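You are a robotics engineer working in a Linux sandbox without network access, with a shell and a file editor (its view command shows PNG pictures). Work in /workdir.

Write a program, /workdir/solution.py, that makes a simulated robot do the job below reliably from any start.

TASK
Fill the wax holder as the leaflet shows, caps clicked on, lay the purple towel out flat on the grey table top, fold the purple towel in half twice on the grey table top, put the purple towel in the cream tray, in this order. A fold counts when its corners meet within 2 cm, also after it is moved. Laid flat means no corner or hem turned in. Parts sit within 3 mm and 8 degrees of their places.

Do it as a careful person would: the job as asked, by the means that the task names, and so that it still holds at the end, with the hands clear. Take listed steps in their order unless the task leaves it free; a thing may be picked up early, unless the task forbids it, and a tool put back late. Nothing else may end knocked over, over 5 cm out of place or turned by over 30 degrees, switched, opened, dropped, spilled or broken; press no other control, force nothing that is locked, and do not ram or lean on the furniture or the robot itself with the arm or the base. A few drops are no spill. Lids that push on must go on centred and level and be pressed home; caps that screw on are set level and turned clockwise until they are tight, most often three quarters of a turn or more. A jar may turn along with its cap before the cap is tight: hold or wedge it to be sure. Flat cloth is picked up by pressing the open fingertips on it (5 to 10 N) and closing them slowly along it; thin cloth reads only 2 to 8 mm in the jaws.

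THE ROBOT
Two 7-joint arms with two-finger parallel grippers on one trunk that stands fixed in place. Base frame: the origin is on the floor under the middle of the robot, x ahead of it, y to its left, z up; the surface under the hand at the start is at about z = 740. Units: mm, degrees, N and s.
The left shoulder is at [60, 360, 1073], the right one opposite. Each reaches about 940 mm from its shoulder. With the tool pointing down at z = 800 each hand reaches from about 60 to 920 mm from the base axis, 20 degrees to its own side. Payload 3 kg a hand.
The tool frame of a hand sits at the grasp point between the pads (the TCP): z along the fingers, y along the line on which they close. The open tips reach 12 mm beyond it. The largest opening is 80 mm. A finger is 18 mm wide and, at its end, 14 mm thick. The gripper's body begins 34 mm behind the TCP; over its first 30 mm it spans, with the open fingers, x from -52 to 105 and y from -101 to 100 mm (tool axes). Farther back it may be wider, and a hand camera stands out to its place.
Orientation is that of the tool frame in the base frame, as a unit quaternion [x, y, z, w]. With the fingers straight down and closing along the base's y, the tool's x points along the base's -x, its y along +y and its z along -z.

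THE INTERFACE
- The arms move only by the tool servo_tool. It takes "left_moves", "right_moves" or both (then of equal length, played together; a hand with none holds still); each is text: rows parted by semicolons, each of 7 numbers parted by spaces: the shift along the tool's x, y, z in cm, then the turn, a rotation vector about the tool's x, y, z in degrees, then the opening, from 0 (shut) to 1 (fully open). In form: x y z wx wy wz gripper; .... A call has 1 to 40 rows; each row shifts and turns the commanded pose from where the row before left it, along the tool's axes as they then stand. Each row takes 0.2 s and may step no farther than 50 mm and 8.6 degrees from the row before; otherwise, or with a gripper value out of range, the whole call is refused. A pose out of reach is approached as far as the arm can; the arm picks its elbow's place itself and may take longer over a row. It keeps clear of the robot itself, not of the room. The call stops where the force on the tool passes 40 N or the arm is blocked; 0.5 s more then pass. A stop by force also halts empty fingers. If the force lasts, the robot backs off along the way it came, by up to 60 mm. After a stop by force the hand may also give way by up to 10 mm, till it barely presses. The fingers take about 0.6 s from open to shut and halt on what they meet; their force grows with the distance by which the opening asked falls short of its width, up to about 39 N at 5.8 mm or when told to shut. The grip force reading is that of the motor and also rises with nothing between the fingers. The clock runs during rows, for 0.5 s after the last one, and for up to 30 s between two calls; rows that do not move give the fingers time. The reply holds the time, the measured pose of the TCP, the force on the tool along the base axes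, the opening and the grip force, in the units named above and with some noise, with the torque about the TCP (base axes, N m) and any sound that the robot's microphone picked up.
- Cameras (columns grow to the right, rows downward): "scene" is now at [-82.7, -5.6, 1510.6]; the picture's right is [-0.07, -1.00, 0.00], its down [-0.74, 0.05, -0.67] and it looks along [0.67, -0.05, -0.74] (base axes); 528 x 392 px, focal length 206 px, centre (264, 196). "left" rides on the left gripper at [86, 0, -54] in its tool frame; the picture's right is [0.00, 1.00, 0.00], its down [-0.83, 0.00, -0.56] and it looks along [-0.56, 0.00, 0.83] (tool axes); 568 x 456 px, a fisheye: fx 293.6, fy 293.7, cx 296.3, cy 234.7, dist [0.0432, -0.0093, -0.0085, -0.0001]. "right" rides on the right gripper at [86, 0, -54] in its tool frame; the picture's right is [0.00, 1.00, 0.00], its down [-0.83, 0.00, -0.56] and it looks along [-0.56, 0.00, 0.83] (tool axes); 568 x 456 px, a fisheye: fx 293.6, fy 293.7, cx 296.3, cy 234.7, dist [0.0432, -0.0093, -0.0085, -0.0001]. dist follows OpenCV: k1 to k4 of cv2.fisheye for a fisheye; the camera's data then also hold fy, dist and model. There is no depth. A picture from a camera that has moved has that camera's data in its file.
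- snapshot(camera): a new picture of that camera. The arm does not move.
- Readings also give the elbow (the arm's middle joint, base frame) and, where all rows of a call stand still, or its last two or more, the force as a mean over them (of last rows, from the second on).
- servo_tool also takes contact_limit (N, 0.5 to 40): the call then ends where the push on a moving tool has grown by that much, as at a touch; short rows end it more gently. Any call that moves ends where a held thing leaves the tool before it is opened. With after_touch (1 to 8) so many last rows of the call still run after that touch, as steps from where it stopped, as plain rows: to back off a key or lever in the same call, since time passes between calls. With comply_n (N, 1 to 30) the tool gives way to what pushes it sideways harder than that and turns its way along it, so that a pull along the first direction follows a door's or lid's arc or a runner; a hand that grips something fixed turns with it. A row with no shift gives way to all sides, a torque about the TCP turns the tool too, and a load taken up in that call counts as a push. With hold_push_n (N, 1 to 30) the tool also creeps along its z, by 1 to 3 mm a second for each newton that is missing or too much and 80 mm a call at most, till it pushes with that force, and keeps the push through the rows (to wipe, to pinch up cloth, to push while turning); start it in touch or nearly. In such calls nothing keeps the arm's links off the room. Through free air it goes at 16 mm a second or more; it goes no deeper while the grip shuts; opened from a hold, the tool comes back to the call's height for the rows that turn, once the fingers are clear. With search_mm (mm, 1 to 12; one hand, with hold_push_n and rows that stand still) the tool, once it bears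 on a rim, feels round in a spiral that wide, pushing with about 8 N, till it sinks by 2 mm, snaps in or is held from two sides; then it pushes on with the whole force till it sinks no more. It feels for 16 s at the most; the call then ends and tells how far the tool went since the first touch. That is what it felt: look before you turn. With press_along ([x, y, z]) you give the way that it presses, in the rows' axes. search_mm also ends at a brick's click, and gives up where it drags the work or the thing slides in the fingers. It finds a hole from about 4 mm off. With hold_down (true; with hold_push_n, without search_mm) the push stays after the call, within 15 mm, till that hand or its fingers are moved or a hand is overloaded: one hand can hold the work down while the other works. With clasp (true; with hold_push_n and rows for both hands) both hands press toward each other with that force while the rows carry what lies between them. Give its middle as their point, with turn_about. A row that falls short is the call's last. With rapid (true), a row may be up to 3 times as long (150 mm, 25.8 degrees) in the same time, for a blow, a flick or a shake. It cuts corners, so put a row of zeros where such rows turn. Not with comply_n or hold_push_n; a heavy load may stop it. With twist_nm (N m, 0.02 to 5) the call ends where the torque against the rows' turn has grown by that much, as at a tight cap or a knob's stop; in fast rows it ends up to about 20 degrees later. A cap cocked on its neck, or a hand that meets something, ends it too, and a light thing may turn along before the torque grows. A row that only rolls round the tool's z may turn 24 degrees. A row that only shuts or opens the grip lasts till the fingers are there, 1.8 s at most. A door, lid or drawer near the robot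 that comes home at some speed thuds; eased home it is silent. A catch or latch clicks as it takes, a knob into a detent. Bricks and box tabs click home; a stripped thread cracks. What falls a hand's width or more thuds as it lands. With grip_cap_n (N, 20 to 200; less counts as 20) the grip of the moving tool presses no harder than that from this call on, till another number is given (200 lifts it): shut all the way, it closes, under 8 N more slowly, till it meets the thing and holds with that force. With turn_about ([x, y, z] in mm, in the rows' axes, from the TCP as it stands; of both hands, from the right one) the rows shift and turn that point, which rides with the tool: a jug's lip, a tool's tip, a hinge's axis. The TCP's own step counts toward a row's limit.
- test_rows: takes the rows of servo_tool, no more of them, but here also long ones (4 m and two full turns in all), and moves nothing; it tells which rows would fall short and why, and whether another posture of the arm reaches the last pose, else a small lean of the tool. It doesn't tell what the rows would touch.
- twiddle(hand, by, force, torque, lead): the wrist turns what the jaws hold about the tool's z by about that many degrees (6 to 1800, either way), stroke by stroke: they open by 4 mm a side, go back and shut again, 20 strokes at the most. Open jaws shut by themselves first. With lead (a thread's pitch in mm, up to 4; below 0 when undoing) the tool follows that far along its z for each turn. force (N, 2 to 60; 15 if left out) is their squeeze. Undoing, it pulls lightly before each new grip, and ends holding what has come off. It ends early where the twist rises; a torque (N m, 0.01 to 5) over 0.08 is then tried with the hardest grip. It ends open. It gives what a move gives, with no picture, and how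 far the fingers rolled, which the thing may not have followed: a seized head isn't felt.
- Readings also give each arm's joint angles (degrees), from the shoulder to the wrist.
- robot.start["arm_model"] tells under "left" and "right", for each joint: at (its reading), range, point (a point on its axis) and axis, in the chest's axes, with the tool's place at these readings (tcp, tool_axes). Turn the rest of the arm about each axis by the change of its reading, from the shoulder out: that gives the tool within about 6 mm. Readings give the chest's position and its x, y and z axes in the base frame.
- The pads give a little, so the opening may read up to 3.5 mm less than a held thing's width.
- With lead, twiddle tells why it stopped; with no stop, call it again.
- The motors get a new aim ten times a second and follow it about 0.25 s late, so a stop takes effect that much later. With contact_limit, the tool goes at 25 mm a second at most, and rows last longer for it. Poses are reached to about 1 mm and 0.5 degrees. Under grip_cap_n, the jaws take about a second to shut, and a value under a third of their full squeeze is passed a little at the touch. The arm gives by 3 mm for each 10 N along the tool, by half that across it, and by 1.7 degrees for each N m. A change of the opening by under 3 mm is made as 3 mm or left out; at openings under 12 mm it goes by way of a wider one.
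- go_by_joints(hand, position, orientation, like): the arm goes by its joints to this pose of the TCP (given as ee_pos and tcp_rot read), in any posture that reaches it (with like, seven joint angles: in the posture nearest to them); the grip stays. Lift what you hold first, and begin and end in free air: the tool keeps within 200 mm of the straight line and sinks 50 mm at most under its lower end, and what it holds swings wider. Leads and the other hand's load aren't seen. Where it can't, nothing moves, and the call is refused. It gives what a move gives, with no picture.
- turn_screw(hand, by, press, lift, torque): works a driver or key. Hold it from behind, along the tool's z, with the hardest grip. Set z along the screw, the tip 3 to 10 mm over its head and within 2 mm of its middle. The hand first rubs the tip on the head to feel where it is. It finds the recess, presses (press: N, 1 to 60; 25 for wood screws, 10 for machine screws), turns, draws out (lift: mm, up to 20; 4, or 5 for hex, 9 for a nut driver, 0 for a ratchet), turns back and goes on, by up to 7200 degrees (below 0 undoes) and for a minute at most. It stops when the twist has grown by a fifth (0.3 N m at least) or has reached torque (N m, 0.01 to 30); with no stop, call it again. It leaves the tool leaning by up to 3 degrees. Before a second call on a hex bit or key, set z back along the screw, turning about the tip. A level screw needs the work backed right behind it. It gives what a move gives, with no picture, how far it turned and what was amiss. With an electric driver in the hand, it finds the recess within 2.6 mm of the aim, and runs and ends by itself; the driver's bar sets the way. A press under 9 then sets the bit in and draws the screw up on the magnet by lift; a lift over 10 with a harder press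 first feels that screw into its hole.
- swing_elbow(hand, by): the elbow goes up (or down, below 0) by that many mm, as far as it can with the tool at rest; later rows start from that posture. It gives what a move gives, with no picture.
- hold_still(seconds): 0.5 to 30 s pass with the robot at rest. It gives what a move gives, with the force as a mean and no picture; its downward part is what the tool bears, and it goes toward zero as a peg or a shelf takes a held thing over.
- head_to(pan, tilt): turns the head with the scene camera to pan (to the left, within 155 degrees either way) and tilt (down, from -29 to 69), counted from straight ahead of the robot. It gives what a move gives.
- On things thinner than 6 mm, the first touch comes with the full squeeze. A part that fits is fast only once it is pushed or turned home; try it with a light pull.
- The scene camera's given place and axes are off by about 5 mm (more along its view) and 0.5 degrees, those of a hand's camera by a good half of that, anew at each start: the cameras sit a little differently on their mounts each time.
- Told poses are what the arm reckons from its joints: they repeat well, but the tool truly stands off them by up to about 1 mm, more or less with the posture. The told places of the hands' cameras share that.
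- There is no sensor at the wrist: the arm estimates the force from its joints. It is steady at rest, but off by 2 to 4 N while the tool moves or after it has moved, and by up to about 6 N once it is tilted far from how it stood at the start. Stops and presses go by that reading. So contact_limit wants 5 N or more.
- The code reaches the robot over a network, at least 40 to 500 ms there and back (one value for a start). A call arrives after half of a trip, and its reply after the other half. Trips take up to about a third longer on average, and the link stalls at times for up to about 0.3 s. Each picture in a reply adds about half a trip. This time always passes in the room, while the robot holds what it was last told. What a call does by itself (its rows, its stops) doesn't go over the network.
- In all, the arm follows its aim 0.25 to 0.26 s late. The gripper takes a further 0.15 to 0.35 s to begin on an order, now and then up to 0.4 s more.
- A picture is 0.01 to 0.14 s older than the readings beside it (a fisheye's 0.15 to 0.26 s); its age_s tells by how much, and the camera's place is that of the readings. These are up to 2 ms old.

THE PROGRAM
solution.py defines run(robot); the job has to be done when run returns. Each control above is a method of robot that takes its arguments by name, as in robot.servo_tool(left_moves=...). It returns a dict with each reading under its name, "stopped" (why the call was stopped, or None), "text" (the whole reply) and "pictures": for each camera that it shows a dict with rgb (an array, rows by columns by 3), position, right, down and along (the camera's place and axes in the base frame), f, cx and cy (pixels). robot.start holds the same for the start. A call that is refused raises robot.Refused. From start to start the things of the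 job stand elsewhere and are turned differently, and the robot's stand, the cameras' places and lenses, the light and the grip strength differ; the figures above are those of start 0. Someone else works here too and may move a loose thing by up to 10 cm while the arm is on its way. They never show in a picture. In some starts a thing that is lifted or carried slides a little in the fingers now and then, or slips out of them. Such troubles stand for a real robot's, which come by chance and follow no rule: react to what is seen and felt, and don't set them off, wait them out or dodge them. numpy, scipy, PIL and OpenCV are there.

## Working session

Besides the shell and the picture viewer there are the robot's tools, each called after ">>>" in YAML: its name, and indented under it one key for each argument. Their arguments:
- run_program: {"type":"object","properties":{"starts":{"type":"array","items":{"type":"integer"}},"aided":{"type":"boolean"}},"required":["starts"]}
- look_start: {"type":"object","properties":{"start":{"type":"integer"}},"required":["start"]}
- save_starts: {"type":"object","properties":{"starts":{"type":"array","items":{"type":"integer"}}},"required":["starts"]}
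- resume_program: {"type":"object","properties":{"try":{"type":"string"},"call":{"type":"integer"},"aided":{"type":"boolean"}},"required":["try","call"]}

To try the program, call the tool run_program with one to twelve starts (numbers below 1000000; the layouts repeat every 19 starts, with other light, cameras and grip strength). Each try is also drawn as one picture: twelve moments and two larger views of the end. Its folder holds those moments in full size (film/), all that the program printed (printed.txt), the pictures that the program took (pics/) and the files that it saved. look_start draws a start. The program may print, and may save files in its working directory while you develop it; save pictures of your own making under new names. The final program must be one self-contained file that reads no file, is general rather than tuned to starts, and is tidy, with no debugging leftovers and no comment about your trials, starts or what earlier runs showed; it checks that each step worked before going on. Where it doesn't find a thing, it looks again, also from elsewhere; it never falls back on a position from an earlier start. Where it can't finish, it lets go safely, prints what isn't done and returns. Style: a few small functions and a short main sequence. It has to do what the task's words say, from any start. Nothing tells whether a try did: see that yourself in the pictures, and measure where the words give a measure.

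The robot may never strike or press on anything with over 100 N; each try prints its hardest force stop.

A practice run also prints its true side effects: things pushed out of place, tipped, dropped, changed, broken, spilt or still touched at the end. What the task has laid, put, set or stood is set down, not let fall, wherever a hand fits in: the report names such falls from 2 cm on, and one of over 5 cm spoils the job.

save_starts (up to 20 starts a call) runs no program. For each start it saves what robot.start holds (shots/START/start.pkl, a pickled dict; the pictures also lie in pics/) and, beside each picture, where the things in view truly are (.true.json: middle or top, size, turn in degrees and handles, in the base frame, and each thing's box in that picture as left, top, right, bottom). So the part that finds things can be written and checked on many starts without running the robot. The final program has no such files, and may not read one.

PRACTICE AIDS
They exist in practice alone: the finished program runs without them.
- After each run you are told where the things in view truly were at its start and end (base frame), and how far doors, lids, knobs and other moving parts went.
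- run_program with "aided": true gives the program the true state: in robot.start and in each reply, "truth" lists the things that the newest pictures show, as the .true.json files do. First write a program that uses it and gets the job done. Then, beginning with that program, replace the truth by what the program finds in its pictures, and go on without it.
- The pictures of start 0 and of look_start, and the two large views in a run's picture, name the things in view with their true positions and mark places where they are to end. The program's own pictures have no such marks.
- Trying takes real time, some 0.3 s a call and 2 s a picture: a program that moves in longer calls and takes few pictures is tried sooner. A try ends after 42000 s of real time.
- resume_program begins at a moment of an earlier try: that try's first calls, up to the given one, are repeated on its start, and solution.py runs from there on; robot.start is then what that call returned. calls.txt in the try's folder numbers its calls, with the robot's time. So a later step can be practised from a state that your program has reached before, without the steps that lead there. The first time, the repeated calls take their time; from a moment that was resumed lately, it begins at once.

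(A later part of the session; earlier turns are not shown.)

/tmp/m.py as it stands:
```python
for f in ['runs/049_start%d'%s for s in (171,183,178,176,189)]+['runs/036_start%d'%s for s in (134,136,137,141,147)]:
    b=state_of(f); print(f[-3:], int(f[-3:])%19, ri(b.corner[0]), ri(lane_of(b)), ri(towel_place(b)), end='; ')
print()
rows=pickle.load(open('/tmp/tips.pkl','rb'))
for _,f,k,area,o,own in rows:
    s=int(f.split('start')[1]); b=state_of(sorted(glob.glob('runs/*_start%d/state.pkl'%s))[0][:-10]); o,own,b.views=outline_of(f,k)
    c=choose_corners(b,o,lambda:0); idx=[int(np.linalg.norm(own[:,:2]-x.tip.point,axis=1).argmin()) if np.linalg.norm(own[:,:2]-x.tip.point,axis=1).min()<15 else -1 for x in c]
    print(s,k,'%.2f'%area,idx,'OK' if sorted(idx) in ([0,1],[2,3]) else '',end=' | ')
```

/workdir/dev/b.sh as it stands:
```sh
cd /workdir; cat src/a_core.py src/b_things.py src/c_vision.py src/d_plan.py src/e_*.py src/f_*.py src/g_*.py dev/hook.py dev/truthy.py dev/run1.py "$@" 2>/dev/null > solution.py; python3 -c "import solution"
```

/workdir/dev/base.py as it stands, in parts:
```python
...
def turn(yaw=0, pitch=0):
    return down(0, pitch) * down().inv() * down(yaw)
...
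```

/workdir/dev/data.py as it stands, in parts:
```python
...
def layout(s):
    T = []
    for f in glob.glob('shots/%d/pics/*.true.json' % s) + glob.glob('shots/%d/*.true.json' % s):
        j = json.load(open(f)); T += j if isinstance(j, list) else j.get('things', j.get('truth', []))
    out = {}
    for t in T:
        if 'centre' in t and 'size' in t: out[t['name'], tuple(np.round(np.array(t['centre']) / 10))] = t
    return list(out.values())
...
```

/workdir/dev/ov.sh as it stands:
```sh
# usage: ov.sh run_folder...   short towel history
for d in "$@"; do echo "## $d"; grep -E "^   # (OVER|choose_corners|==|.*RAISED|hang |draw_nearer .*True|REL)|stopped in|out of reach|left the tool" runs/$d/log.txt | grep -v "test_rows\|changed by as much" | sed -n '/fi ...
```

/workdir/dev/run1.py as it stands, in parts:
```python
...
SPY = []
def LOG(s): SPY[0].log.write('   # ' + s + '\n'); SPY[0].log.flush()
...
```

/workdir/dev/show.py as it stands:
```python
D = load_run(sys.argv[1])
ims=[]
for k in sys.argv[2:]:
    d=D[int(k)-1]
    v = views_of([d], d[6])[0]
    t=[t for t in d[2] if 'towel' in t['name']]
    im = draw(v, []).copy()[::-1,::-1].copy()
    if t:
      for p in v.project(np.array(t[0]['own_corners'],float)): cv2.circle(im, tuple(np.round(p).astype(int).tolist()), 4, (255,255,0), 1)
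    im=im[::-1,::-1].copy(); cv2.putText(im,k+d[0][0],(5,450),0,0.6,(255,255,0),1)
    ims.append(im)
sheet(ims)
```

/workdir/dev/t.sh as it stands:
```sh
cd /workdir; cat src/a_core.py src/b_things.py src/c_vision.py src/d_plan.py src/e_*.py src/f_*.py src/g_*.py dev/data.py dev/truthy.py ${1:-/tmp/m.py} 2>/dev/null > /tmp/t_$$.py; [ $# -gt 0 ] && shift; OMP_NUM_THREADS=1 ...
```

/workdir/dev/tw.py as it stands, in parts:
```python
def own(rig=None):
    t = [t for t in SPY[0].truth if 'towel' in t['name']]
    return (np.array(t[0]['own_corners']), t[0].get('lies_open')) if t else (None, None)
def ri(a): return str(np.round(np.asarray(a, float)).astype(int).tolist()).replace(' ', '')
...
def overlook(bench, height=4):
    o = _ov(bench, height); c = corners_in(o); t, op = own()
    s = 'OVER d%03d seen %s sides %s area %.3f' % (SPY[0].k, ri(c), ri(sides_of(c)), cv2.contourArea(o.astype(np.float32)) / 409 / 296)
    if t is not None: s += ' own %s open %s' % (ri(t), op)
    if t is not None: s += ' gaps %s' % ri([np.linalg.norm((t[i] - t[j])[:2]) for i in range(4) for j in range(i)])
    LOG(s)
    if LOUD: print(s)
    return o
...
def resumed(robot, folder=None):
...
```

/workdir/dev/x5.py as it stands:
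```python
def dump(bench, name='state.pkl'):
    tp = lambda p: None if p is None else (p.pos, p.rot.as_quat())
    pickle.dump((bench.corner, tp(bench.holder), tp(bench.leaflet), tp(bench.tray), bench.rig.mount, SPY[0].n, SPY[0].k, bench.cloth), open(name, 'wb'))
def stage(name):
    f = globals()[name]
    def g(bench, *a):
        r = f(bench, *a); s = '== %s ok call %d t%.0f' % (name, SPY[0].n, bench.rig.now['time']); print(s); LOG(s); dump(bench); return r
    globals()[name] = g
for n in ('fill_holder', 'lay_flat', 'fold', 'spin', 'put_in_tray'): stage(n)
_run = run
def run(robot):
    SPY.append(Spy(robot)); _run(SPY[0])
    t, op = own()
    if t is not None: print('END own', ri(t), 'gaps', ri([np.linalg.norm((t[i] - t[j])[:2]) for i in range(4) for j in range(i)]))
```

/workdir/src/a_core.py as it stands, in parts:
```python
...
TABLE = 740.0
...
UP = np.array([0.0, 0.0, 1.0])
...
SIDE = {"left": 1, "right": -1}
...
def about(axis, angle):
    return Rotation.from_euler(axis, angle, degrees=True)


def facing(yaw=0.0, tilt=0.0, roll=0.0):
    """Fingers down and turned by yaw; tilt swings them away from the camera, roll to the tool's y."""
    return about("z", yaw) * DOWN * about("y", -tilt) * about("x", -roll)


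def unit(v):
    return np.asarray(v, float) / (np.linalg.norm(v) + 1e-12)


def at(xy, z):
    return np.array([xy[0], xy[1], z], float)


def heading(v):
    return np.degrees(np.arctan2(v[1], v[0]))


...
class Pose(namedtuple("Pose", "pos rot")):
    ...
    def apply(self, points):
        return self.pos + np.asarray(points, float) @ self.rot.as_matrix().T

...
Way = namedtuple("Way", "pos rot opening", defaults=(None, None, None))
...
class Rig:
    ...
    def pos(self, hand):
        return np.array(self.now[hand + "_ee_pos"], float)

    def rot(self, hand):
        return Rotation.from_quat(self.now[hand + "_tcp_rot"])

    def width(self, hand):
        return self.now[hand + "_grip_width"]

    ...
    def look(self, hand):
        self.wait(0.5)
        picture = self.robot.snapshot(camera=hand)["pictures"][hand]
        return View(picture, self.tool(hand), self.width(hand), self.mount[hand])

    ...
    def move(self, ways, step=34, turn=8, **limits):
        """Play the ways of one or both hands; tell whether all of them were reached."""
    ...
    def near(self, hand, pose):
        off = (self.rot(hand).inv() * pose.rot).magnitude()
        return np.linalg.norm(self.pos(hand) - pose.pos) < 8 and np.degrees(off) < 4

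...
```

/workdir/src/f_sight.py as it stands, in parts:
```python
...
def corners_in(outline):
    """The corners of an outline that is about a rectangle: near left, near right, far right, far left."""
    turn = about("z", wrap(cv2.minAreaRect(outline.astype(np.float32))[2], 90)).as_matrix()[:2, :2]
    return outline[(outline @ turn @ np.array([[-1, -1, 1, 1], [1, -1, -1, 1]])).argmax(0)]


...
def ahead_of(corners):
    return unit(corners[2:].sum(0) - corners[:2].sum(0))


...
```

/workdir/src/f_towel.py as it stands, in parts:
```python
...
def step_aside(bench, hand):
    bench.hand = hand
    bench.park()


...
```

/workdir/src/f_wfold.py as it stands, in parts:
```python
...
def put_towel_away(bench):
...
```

View /workdir/runs/055_start183/film.png

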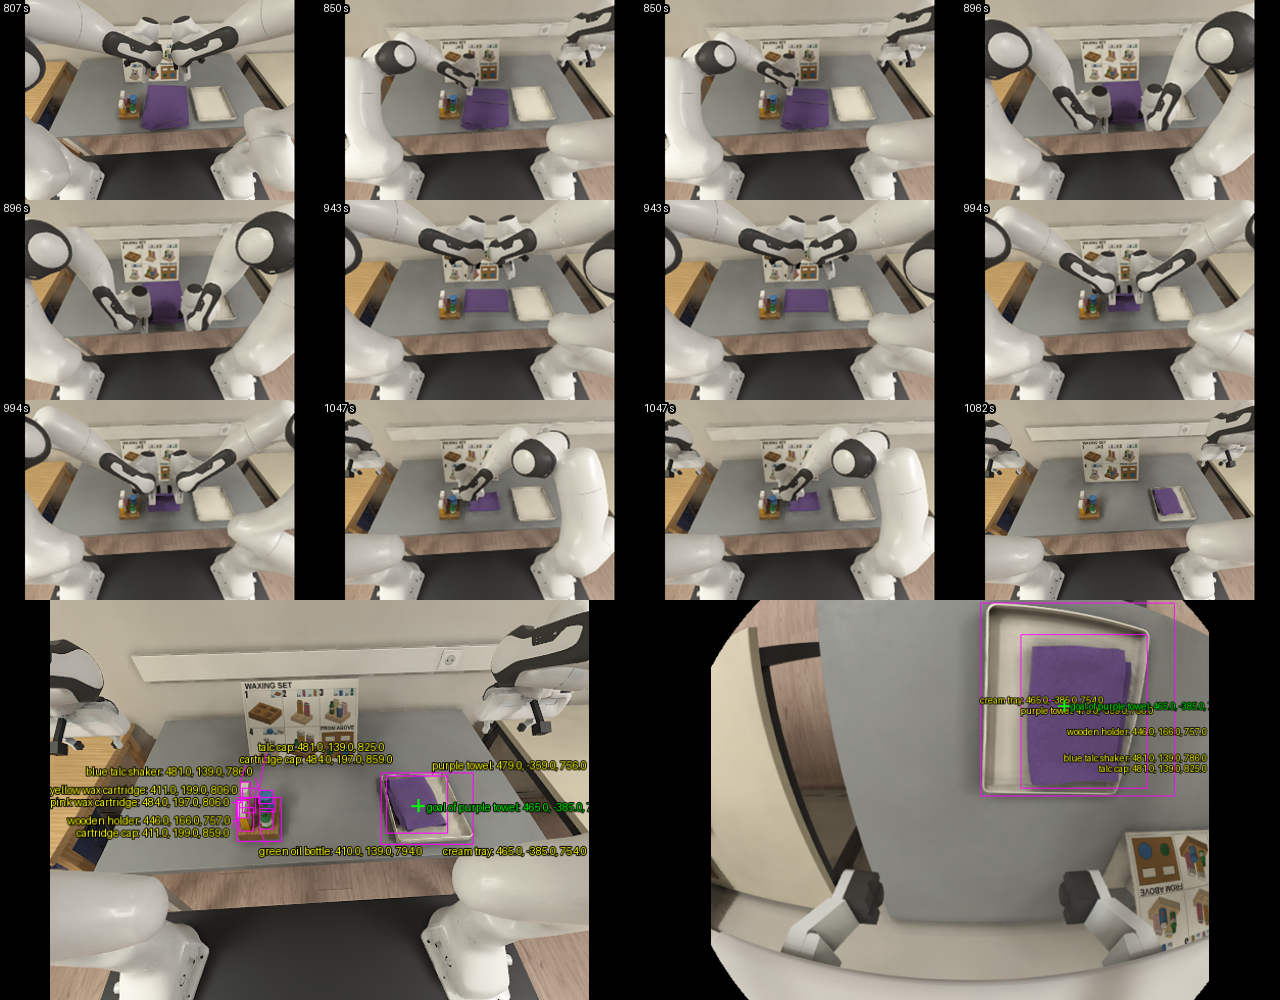

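```bash
cd /workdir && cat > dev/sq.py <<'EOF'
def rel(tag, bench=None):
    t, op = own()
    if t is None: print(tag, 'no truth'); return
    g = [np.linalg.norm((t[i] - t[j])[:2]) for i in range(4) for j in range(i)]
    print(tag, 'd%d' % SPY[0].k, 'own', ri(t), 'max %.0f' % max(g))
def close_look(bench, xy, hand='right', yaw=90):
    bench.rig.move({hand: [Way(at(bench.rig.pos(hand), 860)), Way(at(xy, 860), facing(yaw), 80)]})
    return bench.rig.look(hand)
def square(bench, corner, ahead, depth, floor=TABLE, hand='right'):
    rig = bench.rig; turn = about('z', heading(ahead)); rot = turn * facing(90)
    for start, push in (((-16, 9 + 8), (0, -1)), ((14 + 8, -18), (-1, 0))):
        p = at(corner, floor + 12) + turn.apply([*start, 0]); d = turn.apply([*push, 0])
        rig.move({hand: [Way(at(rig.pos(hand), 800)), Way(at(p, 800), rot, 0), Way(p + 10 * UP)]})
        rig.move({hand: [Way(p - 3 * UP)]}, step=3, contact_limit=5)
        p = rig.pos(hand) + 2 * UP
        rig.move({hand: [Way(p), Way(p + d * (8 + depth)), Way(p + d * (8 + depth)), Way(p + d * depth), Way(p + d * depth + 40 * UP)]}, step=5)
        rig.look(hand); rel('pushed')
EOF
cat > dev/x8.py <<'EOF'
def run(robot):
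    bench = resumed(robot, '049_start183'); bench.towel = np.array([495, -60.])
    o = overlook(bench, 15); rel('before'); c = corners_in(o)
    step_aside(bench, 'left')
    close_look(bench, c[3])
    square(bench, c[3], ahead_of(c), 15)
    close_look(bench, c[3]); rel('after')
EOF
sh dev/b.sh dev/tw.py dev/x5.py dev/sq.py dev/x8.py
```

```text
(no output)
```

>>> resume_program:
  try: "055_start183"
  call: 520
  aided: true

```text
start 183: the program ran to its end; ended at 1047 s after 23 calls; force stops 0; side effects: none; picture: runs/056_start183/film.png
truly, at the start (base frame, mm): wooden holder middle [448.0, 165.0, 757.0], turned -1.0 degrees; yellow wax cartridge middle [567.0, 313.0, 800.0], turned -175.0 degrees; pink wax cartridge middle [760.0, 365.0, 800.0], turned -33.0 degrees; green oil bottle middle [639.0, 441.0, 788.0], turned -133.0 degrees; blue talc shaker middle [692.0, 276.0, 780.0], turned -173.0 degrees; cartridge cap middle [809.0, 297.0, 753.0], turned 166.0 degrees; cartridge cap middle [625.0, 125.0, 753.0], turned -76.0 degrees; talc cap middle [446.0, 298.0, 748.0], turned 98.0 degrees; purple towel middle [500.0, -66.0, 769.0], its own corners [[436.0, -130.0, 743.0], [536.0, -70.0, 744.0], [603.0, 44.0, 754.0], [366.0, -45.0, 743.0]], 27% lying open; grey table top top [660.0, -50.0, 740.0], turned -90.0 degrees; cream tray inside top [465.0, -385.0, 744.0], turned -90.0 degrees; waxing leaflet middle [808.0, 13.0, 873.0], turned -91.0 degrees; cream tray middle [465.0, -385.0, 754.0], turned -90.0 degrees
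truly, at the end (base frame, mm): wooden holder middle [448.0, 165.0, 757.0], turned -1.0 degrees; yellow wax cartridge middle [413.0, 198.0, 806.0], turned 179.0 degrees; pink wax cartridge middle [485.0, 197.0, 806.0], turned 179.0 degrees; green oil bottle middle [411.0, 138.0, 794.0], turned 175.0 degrees; blue talc shaker middle [484.0, 137.0, 786.0], turned -108.0 degrees; cartridge cap middle [413.0, 198.0, 859.0], turned 179.0 degrees; cartridge cap middle [485.0, 197.0, 859.0], turned 179.0 degrees; talc cap middle [484.0, 137.0, 825.0], turned 123.0 degrees; purple towel middle [497.0, -64.0, 752.0], its own corners [[570.0, 24.0, 748.0], [568.0, 31.0, 754.0], [552.0, 42.0, 763.0], [561.0, 37.0, 746.0]], 26% lying open; grey table top top [660.0, -50.0, 740.0], turned -90.0 degrees; cream tray inside top [465.0, -385.0, 744.0], turned -90.0 degrees; waxing leaflet middle [808.0, 13.0, 873.0], turned -91.0 degrees; cream tray middle [465.0, -385.0, 754.0], turned -90.0 degrees
before d2 own [[577,23,749],[574,29,759],[561,40,765],[572,39,749]] max 23
pushed d4 own [[579,20,748],[575,28,758],[551,23,791],[570,34,748]] max 28
pushed d5 own [[570,24,748],[568,31,754],[552,42,763],[561,37,746]] max 25
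after d6 own [[570,24,748],[568,31,754],[552,42,763],[561,37,746]] max 25
```

```bash
cd /workdir && sh dev/t.sh dev/show.py runs/056_start183 3 4 5 6; grep servo runs/056_start183/log.txt | cut -c1-150
```

```text
1 servo_tool {} | l n2 [494.8,48.8,1000.8] F[3.3,-1.6,0.3] w80.0/0.0 j[-12,9,52,121,-17,61,-42] | r n2 [494.5,-170.7,1000.0] F[0.0,-0.8,1.3] w80.0/0.0
6 servo_tool {} | l n18 [478.8,520.2,1059.4] F[2.9,-1.2,1.1] w80.0/0.1 j[-45,-18,23,138,8,59,-27] t1017.3 []
8 servo_tool {} | r n12 [569.0,33.4,858.2] F[-1.1,-0.8,0.5] w80.0/0.0 j[-7,47,51,103,-45,53,-26] t1022.6 []
11 servo_tool {} | r n5 [553.9,52.1,762.8] F[0.7,-1.7,-0.1] w0.0/25.0 j[1,56,43,100,-51,47,-18] t1026.6 []
12 servo_tool {'contact_limit': 5} | r n5 [554.8,51.7,752.4] F[-1.0,0.8,0.9] w0.0/24.8 j[1,57,42,99,-52,46,-18] t1028.5 ["stopped in row 5 (right hand
13 servo_tool {} | r n17 [553.8,36.8,794.6] F[0.5,0.7,0.1] w0.0/25.2 j[-2,51,45,104,-49,47,-19] t1032.6 []
16 servo_tool {} | r n5 [590.7,14.0,762.6] F[-1.1,0.4,1.2] w0.0/25.4 j[-3,56,42,99,-51,46,-23] t1036.0 []
17 servo_tool {'contact_limit': 5} | r n5 [590.2,15.3,756.3] F[0.5,-0.4,2.8] w0.0/24.8 j[-2,57,42,98,-51,45,-22] t1037.8 ["stopped in row 5 (right han
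18 servo_tool {} | r n17 [575.3,15.4,797.4] F[1.4,-0.1,1.4] w0.0/25.4 j[-5,51,44,104,-48,46,-22] t1042.1 []
21 servo_tool {} | r n3 [568.6,34.0,860.0] F[0.6,-1.7,0.0] w80.0/0.0 j[-6,46,50,103,-44,53,-26] t1045.5 []
```

View /workdir/dev/a.png

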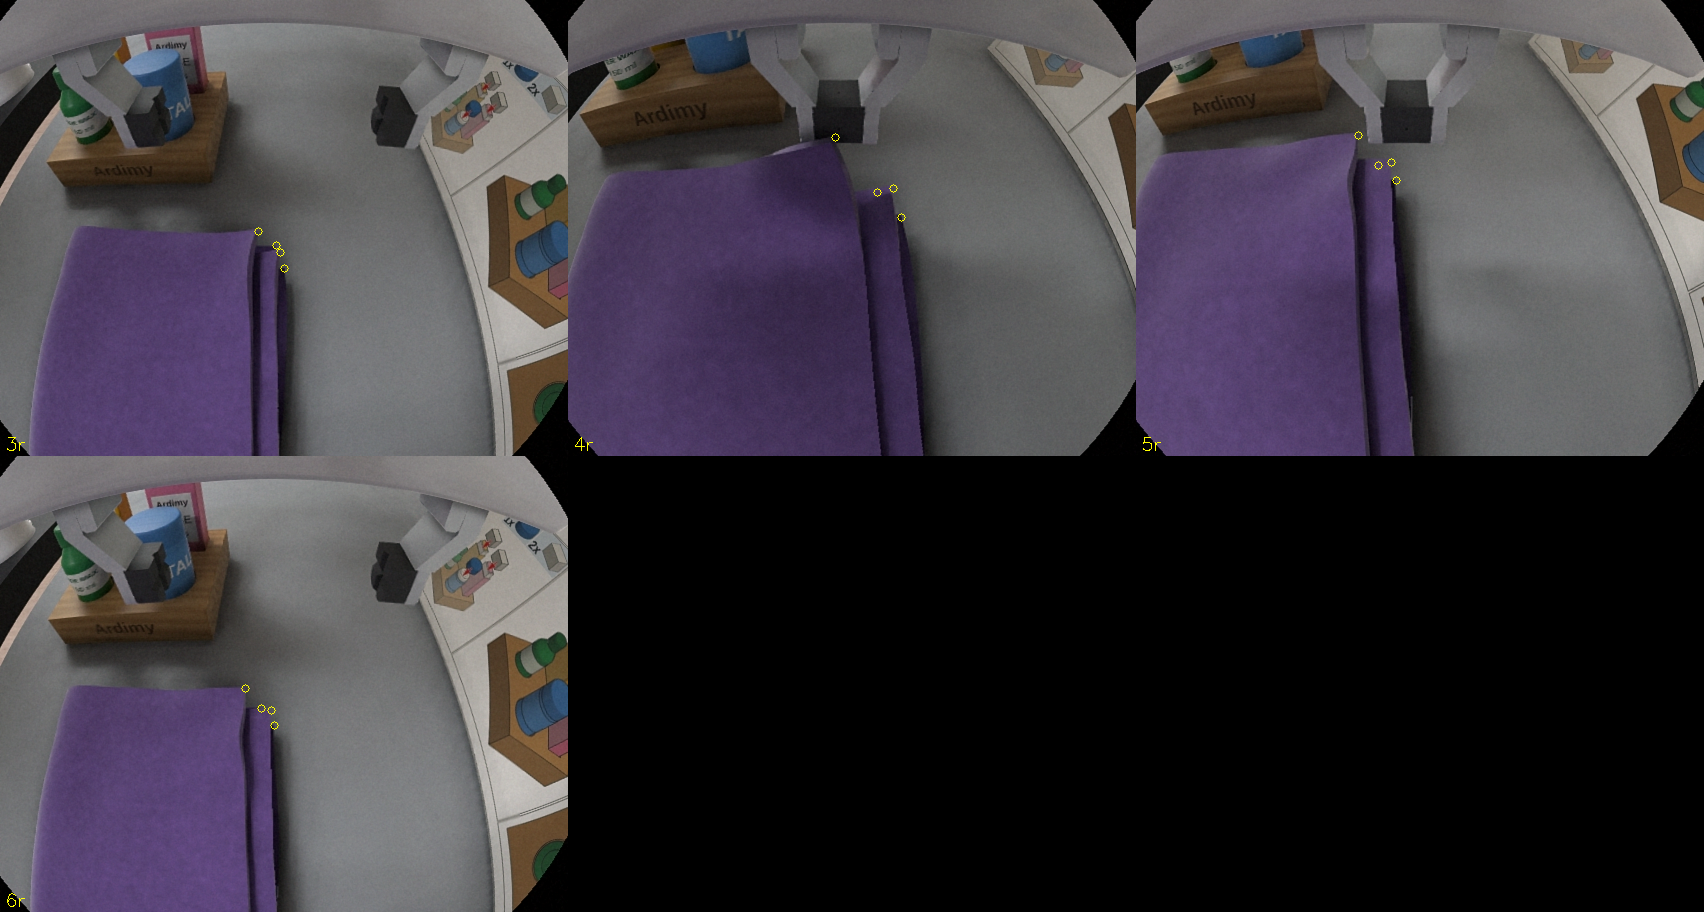

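```bash
cd /workdir && cat dev/hook.py dev/run1.py | head -120; cat dev/data.py | head -60; ls shots | head -40 | tr '\n' ' '
```

```text
# ================================================================ dev hooks
import os, time, pickle
VERB = False
def run_no(): return int(os.getcwd().split('/')[-1].split('_')[0])
def start_no(): return int(os.getcwd().split('start')[-1].split('_')[0])
def r1(v): return str(np.round(np.asarray(v, float), 1).tolist()).replace(' ', '')
TRUTH = {}
class Spy:
    def __init__(s, robot): s.r = robot; s.start = robot.start; s.Refused = robot.Refused; s.n = 0; s.k = 0; s.note(robot.start); s.log = open('log.txt', 'w')
    def note(s, r):
        seen = {}; s.truth = r.get('truth') or []
        for t in r.get('truth', []) or []: seen.setdefault(t['name'], []).append(t)
        TRUTH.update(seen); s.seen = seen
    def __getattr__(s, name):
        f = getattr(s.r, name)
        def call(**kw):
            r = f(**kw); s.n += 1
            if name == 'snapshot': s.note(r)
            known = ('time', 'left_', 'right_', 'chest', 'head pan', 'left joints', 'right joints', 'stops so far')
            e = [l for l in r['text'].split('\n') if not l.startswith(known)]
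            line = '%d %s %s' % (s.n, name, {k: v for k, v in kw.items() if not k.endswith('moves')})
            for h in ('left', 'right'):
                if h + '_moves' in kw and h + '_ee_pos' in r:
                    line += ' | %s n%d %s F%s w%s/%s j%s' % (h[0], kw[h + '_moves'].count(';') + 1, r1(r[h + '_ee_pos']), r1(r[h + '_contact_force']), r[h + '_grip_width'], r[h + '_gripper_force'], str(np.round(r[h + '_joint angles']).astype(int).tolist()).replace(' ', ''))
            line += ' t%s %s' % (r.get('time'), e if name != 'snapshot' else '')
            s.log.write(line + '\n'); s.log.flush()
            if VERB: print(line)
            return r
        return call
def say(rig, *a):
    print(*a); rig.robot.log.write('   # ' + ' '.join(map(str, a)) + '\n')
def trace(name, show=lambda a, r: '', loud=False):
    f = globals()[name]
    def g(*a, **k):
        t0 = time.time()
        try: r = f(*a, **k)
        except Exception as e: LOG('%s RAISED %r' % (name, e)); raise
        LOG('%s %.1fs %s' % (name, time.time() - t0, show(a, r)))
        if loud: print(' ', name, show(a, r))
        return r
    globals()[name] = g
SPY = []
def LOG(s): SPY[0].log.write('   # ' + s + '\n'); SPY[0].log.flush()
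def ps(p): return 'None' if p is None else '%s y%.0f t%.0f' % (r1(p.pos), heading(p.rot.apply([1, 0, 0])), p.tilt())
_fit = fit
def fit(views, kind, pose, *a, **k):
    r = _fit(views, kind, pose, *a, **k)
    if (len(views) == 1 and k.get('frame') is None) or k.get('calibrate'): LOG('fit %s -> %s d%s sc %.2f n%d' % (kind.name, ps(r.pose), r1(r.pose.pos - pose.pos), r.score, r.seen))
    return r
trace('search', lambda a, r: '%s %s sc %.2f' % (a[1].name, ps(r.pose), r.score))
trace('choose_grip', lambda a, r: '%s c%.0f %s side %d' % (a[1].kind.name, r.cost, ps(r.tool), r.side))
trace('pick_up'); trace('put_down'); trace('lower_in'); trace('on_its_seat', lambda a, r: r); trace('best_hand', lambda a, r: r); trace('press_cap_home'); trace('press', lambda a, r: r)
_ns = note_sliding
def note_sliding(bench, view):
    h = bench.hold; _ns(bench, view)
    if bench.hold is not h: d = bench.hold.pose.pos - h.pose.pos; print('SLID', h.part.kind.name, r1(d), r1((bench.hold.pose.rot * h.pose.rot.inv()).as_rotvec(degrees=True))); LOG('SLID')
_look = Rig.look
def look(self, hand):
    v = _look(self, hand); SPY[0].k = getattr(SPY[0], 'k', 0) + 1
    pickle.dump((hand, v.lens, SPY[0].truth, v.tool.pos, v.tool.rot.as_quat(), self.width(hand), self.mount[hand].copy()), open('d%03d.pkl' % SPY[0].k, 'wb')); LOG('look d%03d' % SPY[0].k)
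    return v
Rig.look = look

trace('slide_of', lambda a, r: r1(r))
trace('calibrated', lambda a, r: r1(a[0][0].mount))
import glob, pickle, json, sys
from PIL import Image
def load_run(folder):
    return [pickle.load(open(f, 'rb')) for f in sorted(glob.glob(folder + '/d[0-9][0-9][0-9].pkl'))]
def sheet(ims, out='dev/a.png', cols=3):
    H = max(i.shape[0] for i in ims); W = max(i.shape[1] for i in ims); rows = -(-len(ims) // cols)
    S = np.zeros((H * rows, W * cols, 3), np.uint8)
    for k, im in enumerate(ims):
        if im.ndim == 2: im = np.dstack([im] * 3)
        S[k // cols * H:k // cols * H + im.shape[0], k % cols * W:k % cols * W + im.shape[1]] = im
    Image.fromarray(S).save(out)
def layout(s):
    T = []
    for f in glob.glob('shots/%d/pics/*.true.json' % s) + glob.glob('shots/%d/*.true.json' % s):
        j = json.load(open(f)); T += j if isinstance(j, list) else j.get('things', j.get('truth', []))
    out = {}
    for t in T:
        if 'centre' in t and 'size' in t: out[t['name'], tuple(np.round(np.array(t['centre']) / 10))] = t
    return list(out.values())
def state_of(folder):
    st = pickle.load(open(folder + '/state.pkl', 'rb')); b = Bench(None)
    P = lambda p: Pose(p[0], Rotation.from_quat(p[1]))
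    b.corner = np.array([st[0], 600.]) if np.ndim(st[0]) == 0 else st[0]; b.holder, b.leaflet, b.tray = map(P, st[1:4])
    for p in b.parts: p.placed = p.snapped = True
    return b
def ri(a): return str(np.round(np.asarray(a, float)).astype(int).tolist()).replace(' ', '')
def outline_of(folder, k, height=4):
    D = [pickle.load(open(folder + '/d%03d.pkl' % i, 'rb')) for i in (k - 1, k)]
    V = [views_of([d], d[6])[0] for d in D]; t = [t for d in D for t in d[2] if 'towel' in t['name']][-1]
    return towel_outline(V, np.array(t['centre'][:2], float), height), np.array(t['own_corners']), V
0 1 10 11 12 13 14 15 16 17 18 2 3 4 5 6 7 8 9 
```

```bash
cd /workdir && cat > /tmp/m.py <<'EOF'
for s in range(19):
    T = layout(s)
    g = lambda n: [t for t in T if n in t['name']]
    try:
        tray = [t for t in g('tray') if t['size'][2] > 10][0]['centre']; hold = g('holder')[0]['centre']
        parts = [t for t in T if any(k in t['name'] for k in ('cartridge', 'oil', 'talc'))]
        lo = min(parts, key=lambda t: t['centre'][1])
        print(s, 'tray', ri(tray[:2]), 'holder', ri(hold[:2]), 'lowest part', ri(lo['centre'][:2]), 'towel', ri(g('towel')[0]['centre'][:2]), 'leaflet', ri(g('leaflet')[0]['centre'][:2]), 'room', round(min(lo['centre'][1] - 25, hold[1] - 70) - tray[1] - 118))
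    except Exception as e: print(s, e)
EOF
sh dev/t.sh
```

```text
0 list index out of range
1 list index out of range
2 list index out of range
3 list index out of range
4 list index out of range
5 list index out of range
6 list index out of range
7 list index out of range
8 list index out of range
9 list index out of range
10 list index out of range
11 list index out of range
12 list index out of range
13 list index out of range
14 list index out of range
15 list index out of range
16 list index out of range
17 list index out of range
18 list index out of range
```

```bash
cd /workdir && cat > /tmp/m.py <<'EOF'
print([(t['name'], t['size']) for t in layout(0)])
for s in range(19):
    T = layout(s)
    g = lambda n: [t for t in T if n in t['name']]
    try:
        tray = g('tray')[0]['centre']; hold = g('holder')[0]['centre']
        parts = [t for t in T if any(k in t['name'] for k in ('cartridge', 'oil', 'talc'))]
        lo = min(parts, key=lambda t: t['centre'][1])
        print(s, 'tray', ri(tray[:2]), 'holder', ri(hold[:2]), 'lowest part', ri(lo['centre'][:2]), 'towel', ri(g('towel')[0]['centre'][:2]), 'leaflet', ri(g('leaflet')[0]['centre'][:2]), 'room', round(min(lo['centre'][1] - 25, hold[1] - 70) - tray[1] - 118))
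    except Exception as e: print(s, e)
EOF
sh dev/t.sh; ls shots/0 shots/0/pics; head -c 600 shots/0/pics/*scene*.true.json
```

```text
[('wooden holder', [148.0, 124.0, 34.0]), ('yellow wax cartridge', [44.0, 23.0, 120.0]), ('pink wax cartridge', [44.0, 23.0, 120.0]), ('green oil bottle', [34.0, 34.0, 96.0]), ('blue talc shaker', [44.0, 44.0, 81.0]), ('cartridge cap', [44.0, 23.0, 26.0]), ('cartridge cap', [44.0, 23.0, 26.0]), ('talc cap', [44.0, 44.0, 17.0]), ('cream tray', [235.0, 275.0, 28.0]), ('waxing leaflet', [420.0, 193.0, 265.0])]
0 list index out of range
1 list index out of range
2 list index out of range
3 list index out of range
4 list index out of range
5 list index out of range
6 list index out of range
7 list index out of range
8 list index out of range
9 list index out of range
10 list index out of range
11 list index out of range
12 list index out of range
13 list index out of range
14 list index out of range
15 list index out of range
16 list index out of range
17 list index out of range
18 list index out of range
shots/0:
pics
start.pkl

shots/0/pics:
000_left.json
000_left.png
000_left.true.json
000_right.json
000_right.png
000_right.true.json
000_scene.json
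000_scene.png
000_scene.true.json
{"time_s": 0.0, "things": [{"name": "wooden holder", "centre": [481.0, 319.0, 757.0], "size": [148.0, 124.0, 34.0], "yaw": -90.0, "tilt": 0, "foot_top_z": [740.0, 774.0], "box": [161, 206, 203, 235]}, {"name": "yellow wax cartridge", "centre": [759.0, 122.0, 800.0], "size": [44.0, 23.0, 120.0], "yaw": 152.0, "tilt": 0, "foot_top_z": [740.0, 860.0], "box": [225, 158, 235, 181]}, {"name": "pink wax cartridge", "centre": [592.0, 348.0, 800.0], "size": [44.0, 23.0, 120.0], "yaw": -95.0, "tilt": 0, "foot_top_z": [740.0, 860.0], "box": [170, 185, 187, 205]}, {"name": "green oil bottle", "centre": [7
```

```bash
cd /workdir && sed -i "s/, 'towel', ri(g('towel')\[0\]\['centre'\]\[:2\])//; s/^print(\[.*//" /tmp/m.py && sh dev/t.sh
```

```text
0 tray [565,-385] holder [481,319] lowest part [759,122] leaflet [933,91] room 364
1 list index out of range
2 list index out of range
3 list index out of range
4 list index out of range
5 tray [515,-485] holder [491,291] lowest part [742,61] leaflet [907,-22] room 403
6 tray [465,-285] holder [366,387] lowest part [644,166] leaflet [859,170] room 308
7 list index out of range
8 list index out of range
9 list index out of range
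10 list index out of range
11 list index out of range
12 tray [465,-385] holder [448,165] lowest part [625,125] leaflet [808,13] room 362
13 list index out of range
14 list index out of range
15 list index out of range
16 list index out of range
17 list index out of range
18 list index out of range
```

```bash
cd /workdir && cat > dev/fl.py <<'EOF'
FL = {}
_so = swing_over
def swing_over(bench, starts, far, ahead, how, shares):
    rig = bench.rig
    if shares[0] < 0.2: FL['start'] = {h: rig.pos(h) for h in SIDE}; FL['w'] = [rig.width(h) for h in SIDE]
    else: FL['seen'] = far.copy(); FL['mid'] = own()[0]
    _so(bench, starts, far, ahead, how, shares)
    FL['end'] = {h: rig.pos(h) for h in SIDE}
_fold = fold
def fold(bench, outline, how):
    FL.clear(); FL['pre'] = own()[0]
    try: return _fold(bench, outline, how)
    finally:
        t = own()[0]
        if t is not None and FL.get('mid') is not None:
            pre, mid = FL['pre'], FL['mid']; s = 'F%d w%s' % (how.layers, FL['w'])
            if how.layers == 1:
                far = sorted(np.argsort(-pre[:, 0])[:2], key=lambda i: -pre[i, 1]); near = sorted(np.argsort(pre[:, 0])[:2], key=lambda i: -pre[i, 1])
                FL1[:] = near
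                side = unit((mid[far[0]] - mid[far[1]])[:2]); M = np.array([[side[1], -side[0]], side]).T
                for k, h in enumerate(SIDE):
                    f = mid[far[k], :2]
                    s += ' | %s L%.0f seen%s end%s moved%s err%s' % (h[0], ((f - FL['start'][h][:2]) @ M)[0], ri((FL['seen'][k] - f) @ M), ri((FL['end'][h][:2] - f) @ M), ri((t[far[k], :2] - f) @ M), ri((t[near[k]] - t[far[k]])[:2] @ M))
            else:
                far = np.argsort(-pre[:, 0])[:2]; near = np.argsort(pre[:, 0])[:2]
                ob, ib = sorted(far, key=lambda i: pre[i, 2]); ot, it = sorted(near, key=lambda i: pre[i, 2]); ORDER[:] = [ob, ib, it, ot]
                side = unit(FL['seen'][0] - FL['seen'][1]); M = np.array([[side[1], -side[0]], side]).T; f = mid[ob, :2]
                s += ' pre far%s near%s | L%.0f seen%s mid%s end%s moved%s | %s' % (ri((pre[ib] - pre[ob])[:2] @ M), ri((pre[it] - pre[ot])[:2] @ M), ((f - FL['start']['left'][:2]) @ M)[0], ri((FL['seen'][0] - f) @ M), ri((mid[ib, :2] - f) @ M), ri((FL['end']['left'][:2] - f) @ M), ri((t[ob, :2] - f) @ M), stack(M))
            print(s); LOG(s)
FL1, ORDER = [], []
def stack(M):
    t = own()[0]; o = ORDER or list(np.argsort(t[:, 2]))
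    return 'ib,it,ot %s max %.0f' % (ri((t[o[1:]] - t[o[0]])[:, :2] @ M), max(np.linalg.norm((t[i] - t[j])[:2]) for i in range(4) for j in range(i)))
_pit = put_in_tray
def put_in_tray(bench, outline):
    try: return _pit(bench, outline)
    finally:
        if own()[0] is not None:
            s = 'TRAY ' + stack(TRAYM(bench)); print(s); LOG(s)
def TRAYM(bench):
    x = bench.tray.rot.apply([1, 0, 0])[:2]; return np.array([[-x[1], x[0]], -x]).T
EOF
cat > dev/x8.py <<'EOF'
def run(robot):
    bench = resumed(robot); bench.cloth = at(bench.towel, 750)[None]
    bench.towel = bench.place + [205, 0]
    try: put_towel_away(bench)
    except (Failed, Surprise) as e: print(repr(e))
EOF
sh dev/b.sh dev/tw.py dev/fl.py dev/x5.py
```

```text
(no output)
```

>>> run_program:
  starts: [192,195]
  aided: true

```text
start 192: the program crashed; ended at 458 s after 257 calls; force stops 0; side effects: none; picture: runs/057_start192/film.png
truly, at the start (base frame, mm): wooden holder middle [316.0, 310.0, 757.0], turned -102.0 degrees; yellow wax cartridge middle [580.0, 12.0, 800.0], turned -19.0 degrees; pink wax cartridge middle [520.0, 346.0, 800.0], turned 45.0 degrees; green oil bottle middle [302.0, 458.0, 788.0], turned 22.0 degrees; blue talc shaker middle [502.0, 137.0, 780.0], turned 127.0 degrees; cartridge cap middle [447.0, 420.0, 753.0], turned -33.0 degrees; cartridge cap middle [296.0, 116.0, 753.0], turned -75.0 degrees; talc cap middle [617.0, 130.0, 748.0], turned -87.0 degrees; purple towel middle [391.0, -99.0, 769.0], its own corners [[330.0, -164.0, 743.0], [423.0, -90.0, 743.0], [477.0, 33.0, 752.0], [260.0, -73.0, 750.0]], 26% lying open; grey table top top [560.0, -50.0, 740.0], turned -90.0 degrees; cream tray inside top [365.0, -385.0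, 744.0], turned -90.0 degrees; cream tray middle [365.0, -385.0, 754.0], turned -90.0 degrees; waxing leaflet middle [789.0, 75.0, 873.0], turned -94.0 degrees
truly, at the end (base frame, mm): wooden holder middle [316.0, 311.0, 757.0], turned -102.0 degrees; yellow wax cartridge middle [355.0, 340.0, 806.0], turned -102.0 degrees; pink wax cartridge middle [340.0, 270.0, 806.0], turned 78.0 degrees; green oil bottle middle [455.0, 275.0, 757.0], turned 153.0 degrees; blue talc shaker middle [283.0, 282.0, 786.0], turned -70.0 degrees; cartridge cap middle [447.0, 420.0, 753.0], turned -33.0 degrees; cartridge cap middle [296.0, 116.0, 753.0], turned -75.0 degrees; talc cap middle [617.0, 130.0, 748.0], turned -87.0 degrees; purple towel middle [391.0, -99.0, 769.0], its own corners [[330.0, -164.0, 743.0], [423.0, -90.0, 743.0], [477.0, 33.0, 752.0], [260.0, -73.0, 750.0]], 26% lying open; grey table top top [560.0, -50.0, 740.0], turned -90.0 degrees; cream tray inside top [365.0, -385.0, 744.0], turned -90.0 degrees; waxing leaflet middle [789.0, 75.0, 873.0], turned -94.0 degrees; cream tray middle [365.0, -385.0, 754.0], turned -90.0 degrees
looking again: the holder is not where it was
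looking again: the holder is not where it was
looking again: the holder is not where it was
looking again: the holder is not where it was
SLID oil bottle [0.0,0.0,2.6] [0.0,0.0,0.0]
looking again: the holder is not where it was
looking again: the part slipped out
the oil bottle can't be reached; not done: fill the wax holder; lay out and fold the towel and put it in the tray
Traceback (most recent call last):
  File "solution.py", line 1843, in run
    SPY.append(Spy(robot)); _run(SPY[0])
                            ~~~~^^^^^^^^
  File "solution.py", line 1658, in run
    leave(bench)
    ~~~~~^^^^^^^
  File "solution.py", line 1640, in leave
    lay_down(bench)
    ~~~~~~~~^^^^^^^
  File "solution.py", line 1474, in lay_down
    x, y = bench.place
    ^^^^
TypeError: cannot unpack non-iterable NoneType object

start 195: the program ran to its end; ended at 1049 s after 580 calls; force stops 0; side effects: none; picture: runs/057_start195/film.png
truly, at the start (base frame, mm): wooden holder middle [491.0, 291.0, 757.0], turned -64.0 degrees; yellow wax cartridge middle [608.0, 157.0, 800.0], turned -6.0 degrees; pink wax cartridge middle [742.0, 61.0, 800.0], turned -97.0 degrees; green oil bottle middle [549.0, 69.0, 788.0], turned 17.0 degrees; blue talc shaker middle [415.0, 141.0, 780.0], turned -137.0 degrees; cartridge cap middle [674.0, 78.0, 753.0], turned -85.0 degrees; cartridge cap middle [629.0, 361.0, 753.0], turned 85.0 degrees; talc cap middle [809.0, 328.0, 748.0], turned -159.0 degrees; purple towel middle [550.0, -185.0, 767.0], its own corners [[502.0, -264.0, 743.0], [585.0, -186.0, 743.0], [636.0, -62.0, 755.0], [418.0, -161.0, 745.0]], 26% lying open; grey table top top [710.0, -150.0, 740.0], turned -90.0 degrees; cream tray inside top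 [515.0, -485.0, 744.0], turned -90.0 degrees; waxing leaflet middle [907.0, -22.0, 873.0], turned -90.0 degrees; cream tray middle [515.0, -485.0, 754.0], turned -90.0 degrees
truly, at the end (base frame, mm): wooden holder middle [492.0, 291.0, 757.0], turned -64.0 degrees; yellow wax cartridge middle [505.0, 338.0, 806.0], turned -64.0 degrees; pink wax cartridge middle [537.0, 271.0, 806.0], turned -64.0 degrees; green oil bottle middle [452.0, 311.0, 794.0], turned 119.0 degrees; blue talc shaker middle [485.0, 246.0, 786.0], turned -32.0 degrees; cartridge cap middle [505.0, 338.0, 859.0], turned -64.0 degrees; cartridge cap middle [537.0, 271.0, 859.0], turned 117.0 degrees; talc cap middle [485.0, 246.0, 825.0], turned -56.0 degrees; purple towel middle [516.0, -503.0, 760.0], its own corners [[508.0, -581.0, 747.0], [407.0, -451.0, 765.0], [405.0, -439.0, 751.0], [404.0, -453.0, 747.0]], 26% lying open; grey table top top [710.0, -150.0, 740.0], turned -90.0 degrees; cream tray inside top [515.0, -485.0, 744.0], turned -90.0 degrees; cream tray middle [515.0, -485.0, 754.0], turned -90.0 degrees
== fill_holder ok call 200 t315
== lay_flat ok call 480 t876
F1 w[4.3, 4.6] | l L381 seen[1,-7] end[-35,-47] moved[0,1] err[10,-17] | r L380 seen[-3,1] end[-39,21] moved[0,0] err[3,-9]
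== fold ok call 504 t909
== spin ok call 515 t935
F2 w[6.6, 8.5] pre far[8,2] near[16,9] | L245 seen[9,-6] mid[8,-2] end[-41,-38] moved[1,0] | ib,it,ot [[9,3],[23,-2],[8,-2]] max 23
== fold ok call 549 t977
TRAY ib,it,ot [[128,104],[142,103],[130,101]] max 175
== put_in_tray ok call 576 t1043
done
END own [[508,-581,747],[407,-451,765],[405,-439,751],[404,-453,747]] gaps [165,175,12,165,4,14]
```

```bash
cd /workdir; sh dev/ov.sh 057_start195 | head -50; sed -n '/== fold ok call 549/,$p' runs/057_start195/log.txt | grep -v "hold_still\|snapshot\|test_rows" | cut -c1-200 | tail -32
```

```text
## 057_start195
== fill_holder ok call 200 t315
OVER d048 sides [129,150,152,217] area 0.245 open 0.26 gaps [114,242,134,133,169,239]
cc [(left, 10, [636,-66], 34, 1), (right, 10, [421,-161], 169, -1)]
hang 189.4
OVER d053 sides [231,426,194,401] area 0.762 open 0.76 gaps [107,405,394,404,446,208]
cc [(left, 14, [367,105], 142, 1), (right, 15, [357,-127], -126, -1)]
hang 184.2
OVER d057 sides [231,431,188,413] area 0.763 open 0.77 gaps [114,394,413,404,473,204]
cc [(left, 13, [366,101], 141, 1), (right, 16, [353,-132], -130, -1)]
hang 185.1
OVER d061 sides [234,436,180,413] area 0.753 open 0.75 gaps [106,397,413,404,468,210]
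cc [(left, 10, [371,99], 139, 1), (right, 16, [360,-138], -125, -1)]
hang 184.89999999999998
OVER d065 sides [239,437,179,413] area 0.754 open 0.76 gaps [105,398,413,406,469,212]
cc [(left, 9, [365,97], 141, 1), (right, 16, [356,-143], -122, -1)]
hang 193.6
OVER d069 sides [246,435,180,414] area 0.762 open 0.77 gaps [108,400,415,404,472,228]
cc [(left, 10, [371,102], 140, 1), (right, 30, [364,-146], -116, -1)]
hang 195.4
OVER d073 sides [249,434,195,416] area 0.799 open 0.8 gaps [136,414,416,407,480,234]
cc [(left, 12, [782,111], 46, 1), (right, 11, [366,101], 141, -1)]
hang 280.29999999999995
OVER d077 sides [321,243,301,276] area 0.670 open 0.68 gaps [198,387,323,356,421,243]
cc [(right, 12, [603,-203], -85, -1), (left, 12, [365,-174], -145, 1)]
hang 246.0
OVER d081 sides [289,406,290,415] area 1.009 open 1.0 gaps [294,503,415,407,508,293]
== lay_flat ok call 480 t876
OVER d087 sides [292,205,282,209] area 0.502 open 0.51 gaps [294,277,20,9,303,286]
== fold ok call 504 t909
OVER d089 sides [206,287,195,284] area 0.484 open 0.51 gaps [289,272,18,8,297,281]
== spin ok call 515 t935
OVER d093 sides [194,288,195,294] area 0.485 open 0.51 gaps [289,272,18,8,297,281]
OVER d099 sides [202,134,199,152] area 0.258 open 0.27 gaps [8,23,15,9,5,15]
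== fold ok call 549 t977
== put_in_tray ok call 576 t1043
   # == fold ok call 549 t977
550 servo_tool {} | l n18 [479.2,519.6,1060.1] F[-1.8,-0.2,-1.1] w80.0/0.1 j[-21,-16,0,138,0,58,-21] t981.5 []
551 go_by_joints {'hand': 'left', 'position': [479.2, 519.6, 1060.1], 'like': [0, 0, 0, 130, 0, 55, 0], 'orientation': [-0.0009999975000093751, 0.9999975000093752, -0.0019999950000187503, 0.0]} t983.5
552 servo_tool {} | l n4 [479.5,520.1,1060.2] F[-1.9,-0.9,-0.4] w80.0/0.0 j[-10,-16,-10,138,-3,58,-18] t984.9 []
553 go_by_joints {'hand': 'left', 'position': [479.5, 520.1, 1060.2], 'like': [0, 0, 0, 130, 0, 55, 0], 'orientation': [0.0, 0.999999500000375, -0.000999999500000375, 0.0]} t985.7 []
554 servo_tool {} | r n17 [478.8,-519.7,1062.2] F[3.1,0.6,-0.8] w80.0/0.0 j[-58,-20,35,138,13,60,-31] t989.9 []
555 go_by_joints {'hand': 'right', 'position': [478.8, -519.7, 1062.2], 'like': [0, 0, 0, 130, 0, 55, 0], 'orientation': [0.0029999790002204975, 0.9999930000734992, -0.0019999860001469983, 0.000999993
556 servo_tool {} | r n10 [576.4,-380.0,1058.7] F[0.2,-0.8,0.9] w80.0/0.1 j[-1,11,-1,104,-1,91,-2] t995.4 []
   # look d100
559 servo_tool {} | r n20 [535.7,-329.8,1060.2] F[1.8,0.0,-1.6] w80.0/0.0 j[5,-8,6,130,-26,66,-66] t1001.3 []
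   # look d101
562 servo_tool {} | r n14 [593.7,53.3,900.8] F[1.8,-0.5,-0.3] w64.0/0.1 j[29,36,12,91,-15,60,50] t1006.1 []
   # look d102
565 servo_tool {} | r n5 [594.4,53.2,790.6] F[0.9,0.1,-0.9] w64.0/0.0 j[31,47,10,90,-18,50,52] t1009.2 []
566 servo_tool {'contact_limit': 10} | r n6 [594.5,53.8,762.4] F[1.2,-0.4,1.6] w64.0/0.4 j[31,50,9,90,-18,47,52] t1011.0 []
567 servo_tool {'hold_push_n': 10} | r n4 [595.0,53.8,758.8] F[-1.1,-1.2,8.9] w64.3/0.9 j[31,51,9,89,-18,47,53] t1012.4 []
568 servo_tool {'hold_push_n': 10} | r n1 [596.4,52.1,762.7] F[1.5,-5.1,11.6] w8.7/25.7 j[31,50,9,90,-18,46,52] t1015.3 []
569 servo_tool {} | r n3 [592.1,53.3,775.6] F[2.6,0.2,-1.3] w8.5/25.3 j[31,48,9,91,-18,47,52] t1016.5 []
570 servo_tool {} | r n1 [592.3,53.4,775.9] F[2.5,0.3,-1.3] w8.5/26.0 j[31,48,9,91,-18,47,52] t1017.4 []
   # pinch 35.0s True
571 servo_tool {} | r n40 [593.3,-477.1,930.4] F[1.5,0.1,-0.5] w8.2/24.4 j[-11,8,-2,133,4,30,-106] t1026.0 []
572 servo_tool {} | r n11 [458.1,-478.4,777.9] F[0.8,0.6,-0.4] w8.2/24.3 j[-22,19,7,155,14,-2,-120] t1029.0 []
   # REL d102 [('[458,-478,778]', 8.2)]
573 servo_tool {} | r n9 [458.0,-478.5,862.4] F[1.4,0.5,-0.3] w48.1/0.1 j[-19,1,3,158,9,13,-114] t1036.2 []
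574 servo_tool {} | r n22 [589.6,-497.4,980.8] F[0.5,-0.2,1.0] w80.0/0.0 j[-19,17,6,108,-6,75,-10] t1041.6 []
   # look d103
   # TRAY ib,it,ot [[128,104],[142,103],[130,101]] max 175
   # == put_in_tray ok call 576 t1043
577 servo_tool {} | l n4 [479.6,520.2,1060.2] F[-1.0,-1.3,-1.0] w80.0/0.0 j[-10,-16,-10,138,-3,58,-18] t1044.4 []
578 go_by_joints {'hand': 'left', 'position': [479.6, 520.2, 1060.2], 'like': [0, 0, 0, 130, 0, 55, 0], 'orientation': [0.0, 0.999999500000375, -0.000999999500000375, 0.0]} t1045.2 []
579 servo_tool {} | r n9 [479.9,-520.4,1059.7] F[1.2,0.0,0.2] w80.0/0.1 j[-22,-16,2,138,1,58,-21] t1047.8 []
580 go_by_joints {'hand': 'right', 'position': [479.9, -520.4, 1059.7], 'like': [0, 0, 0, 130, 0, 55, 0], 'orientation': [0.0009999990000015002, 0.9999990000015001, 0.0009999990000015002, 0.0]} t1049.
```

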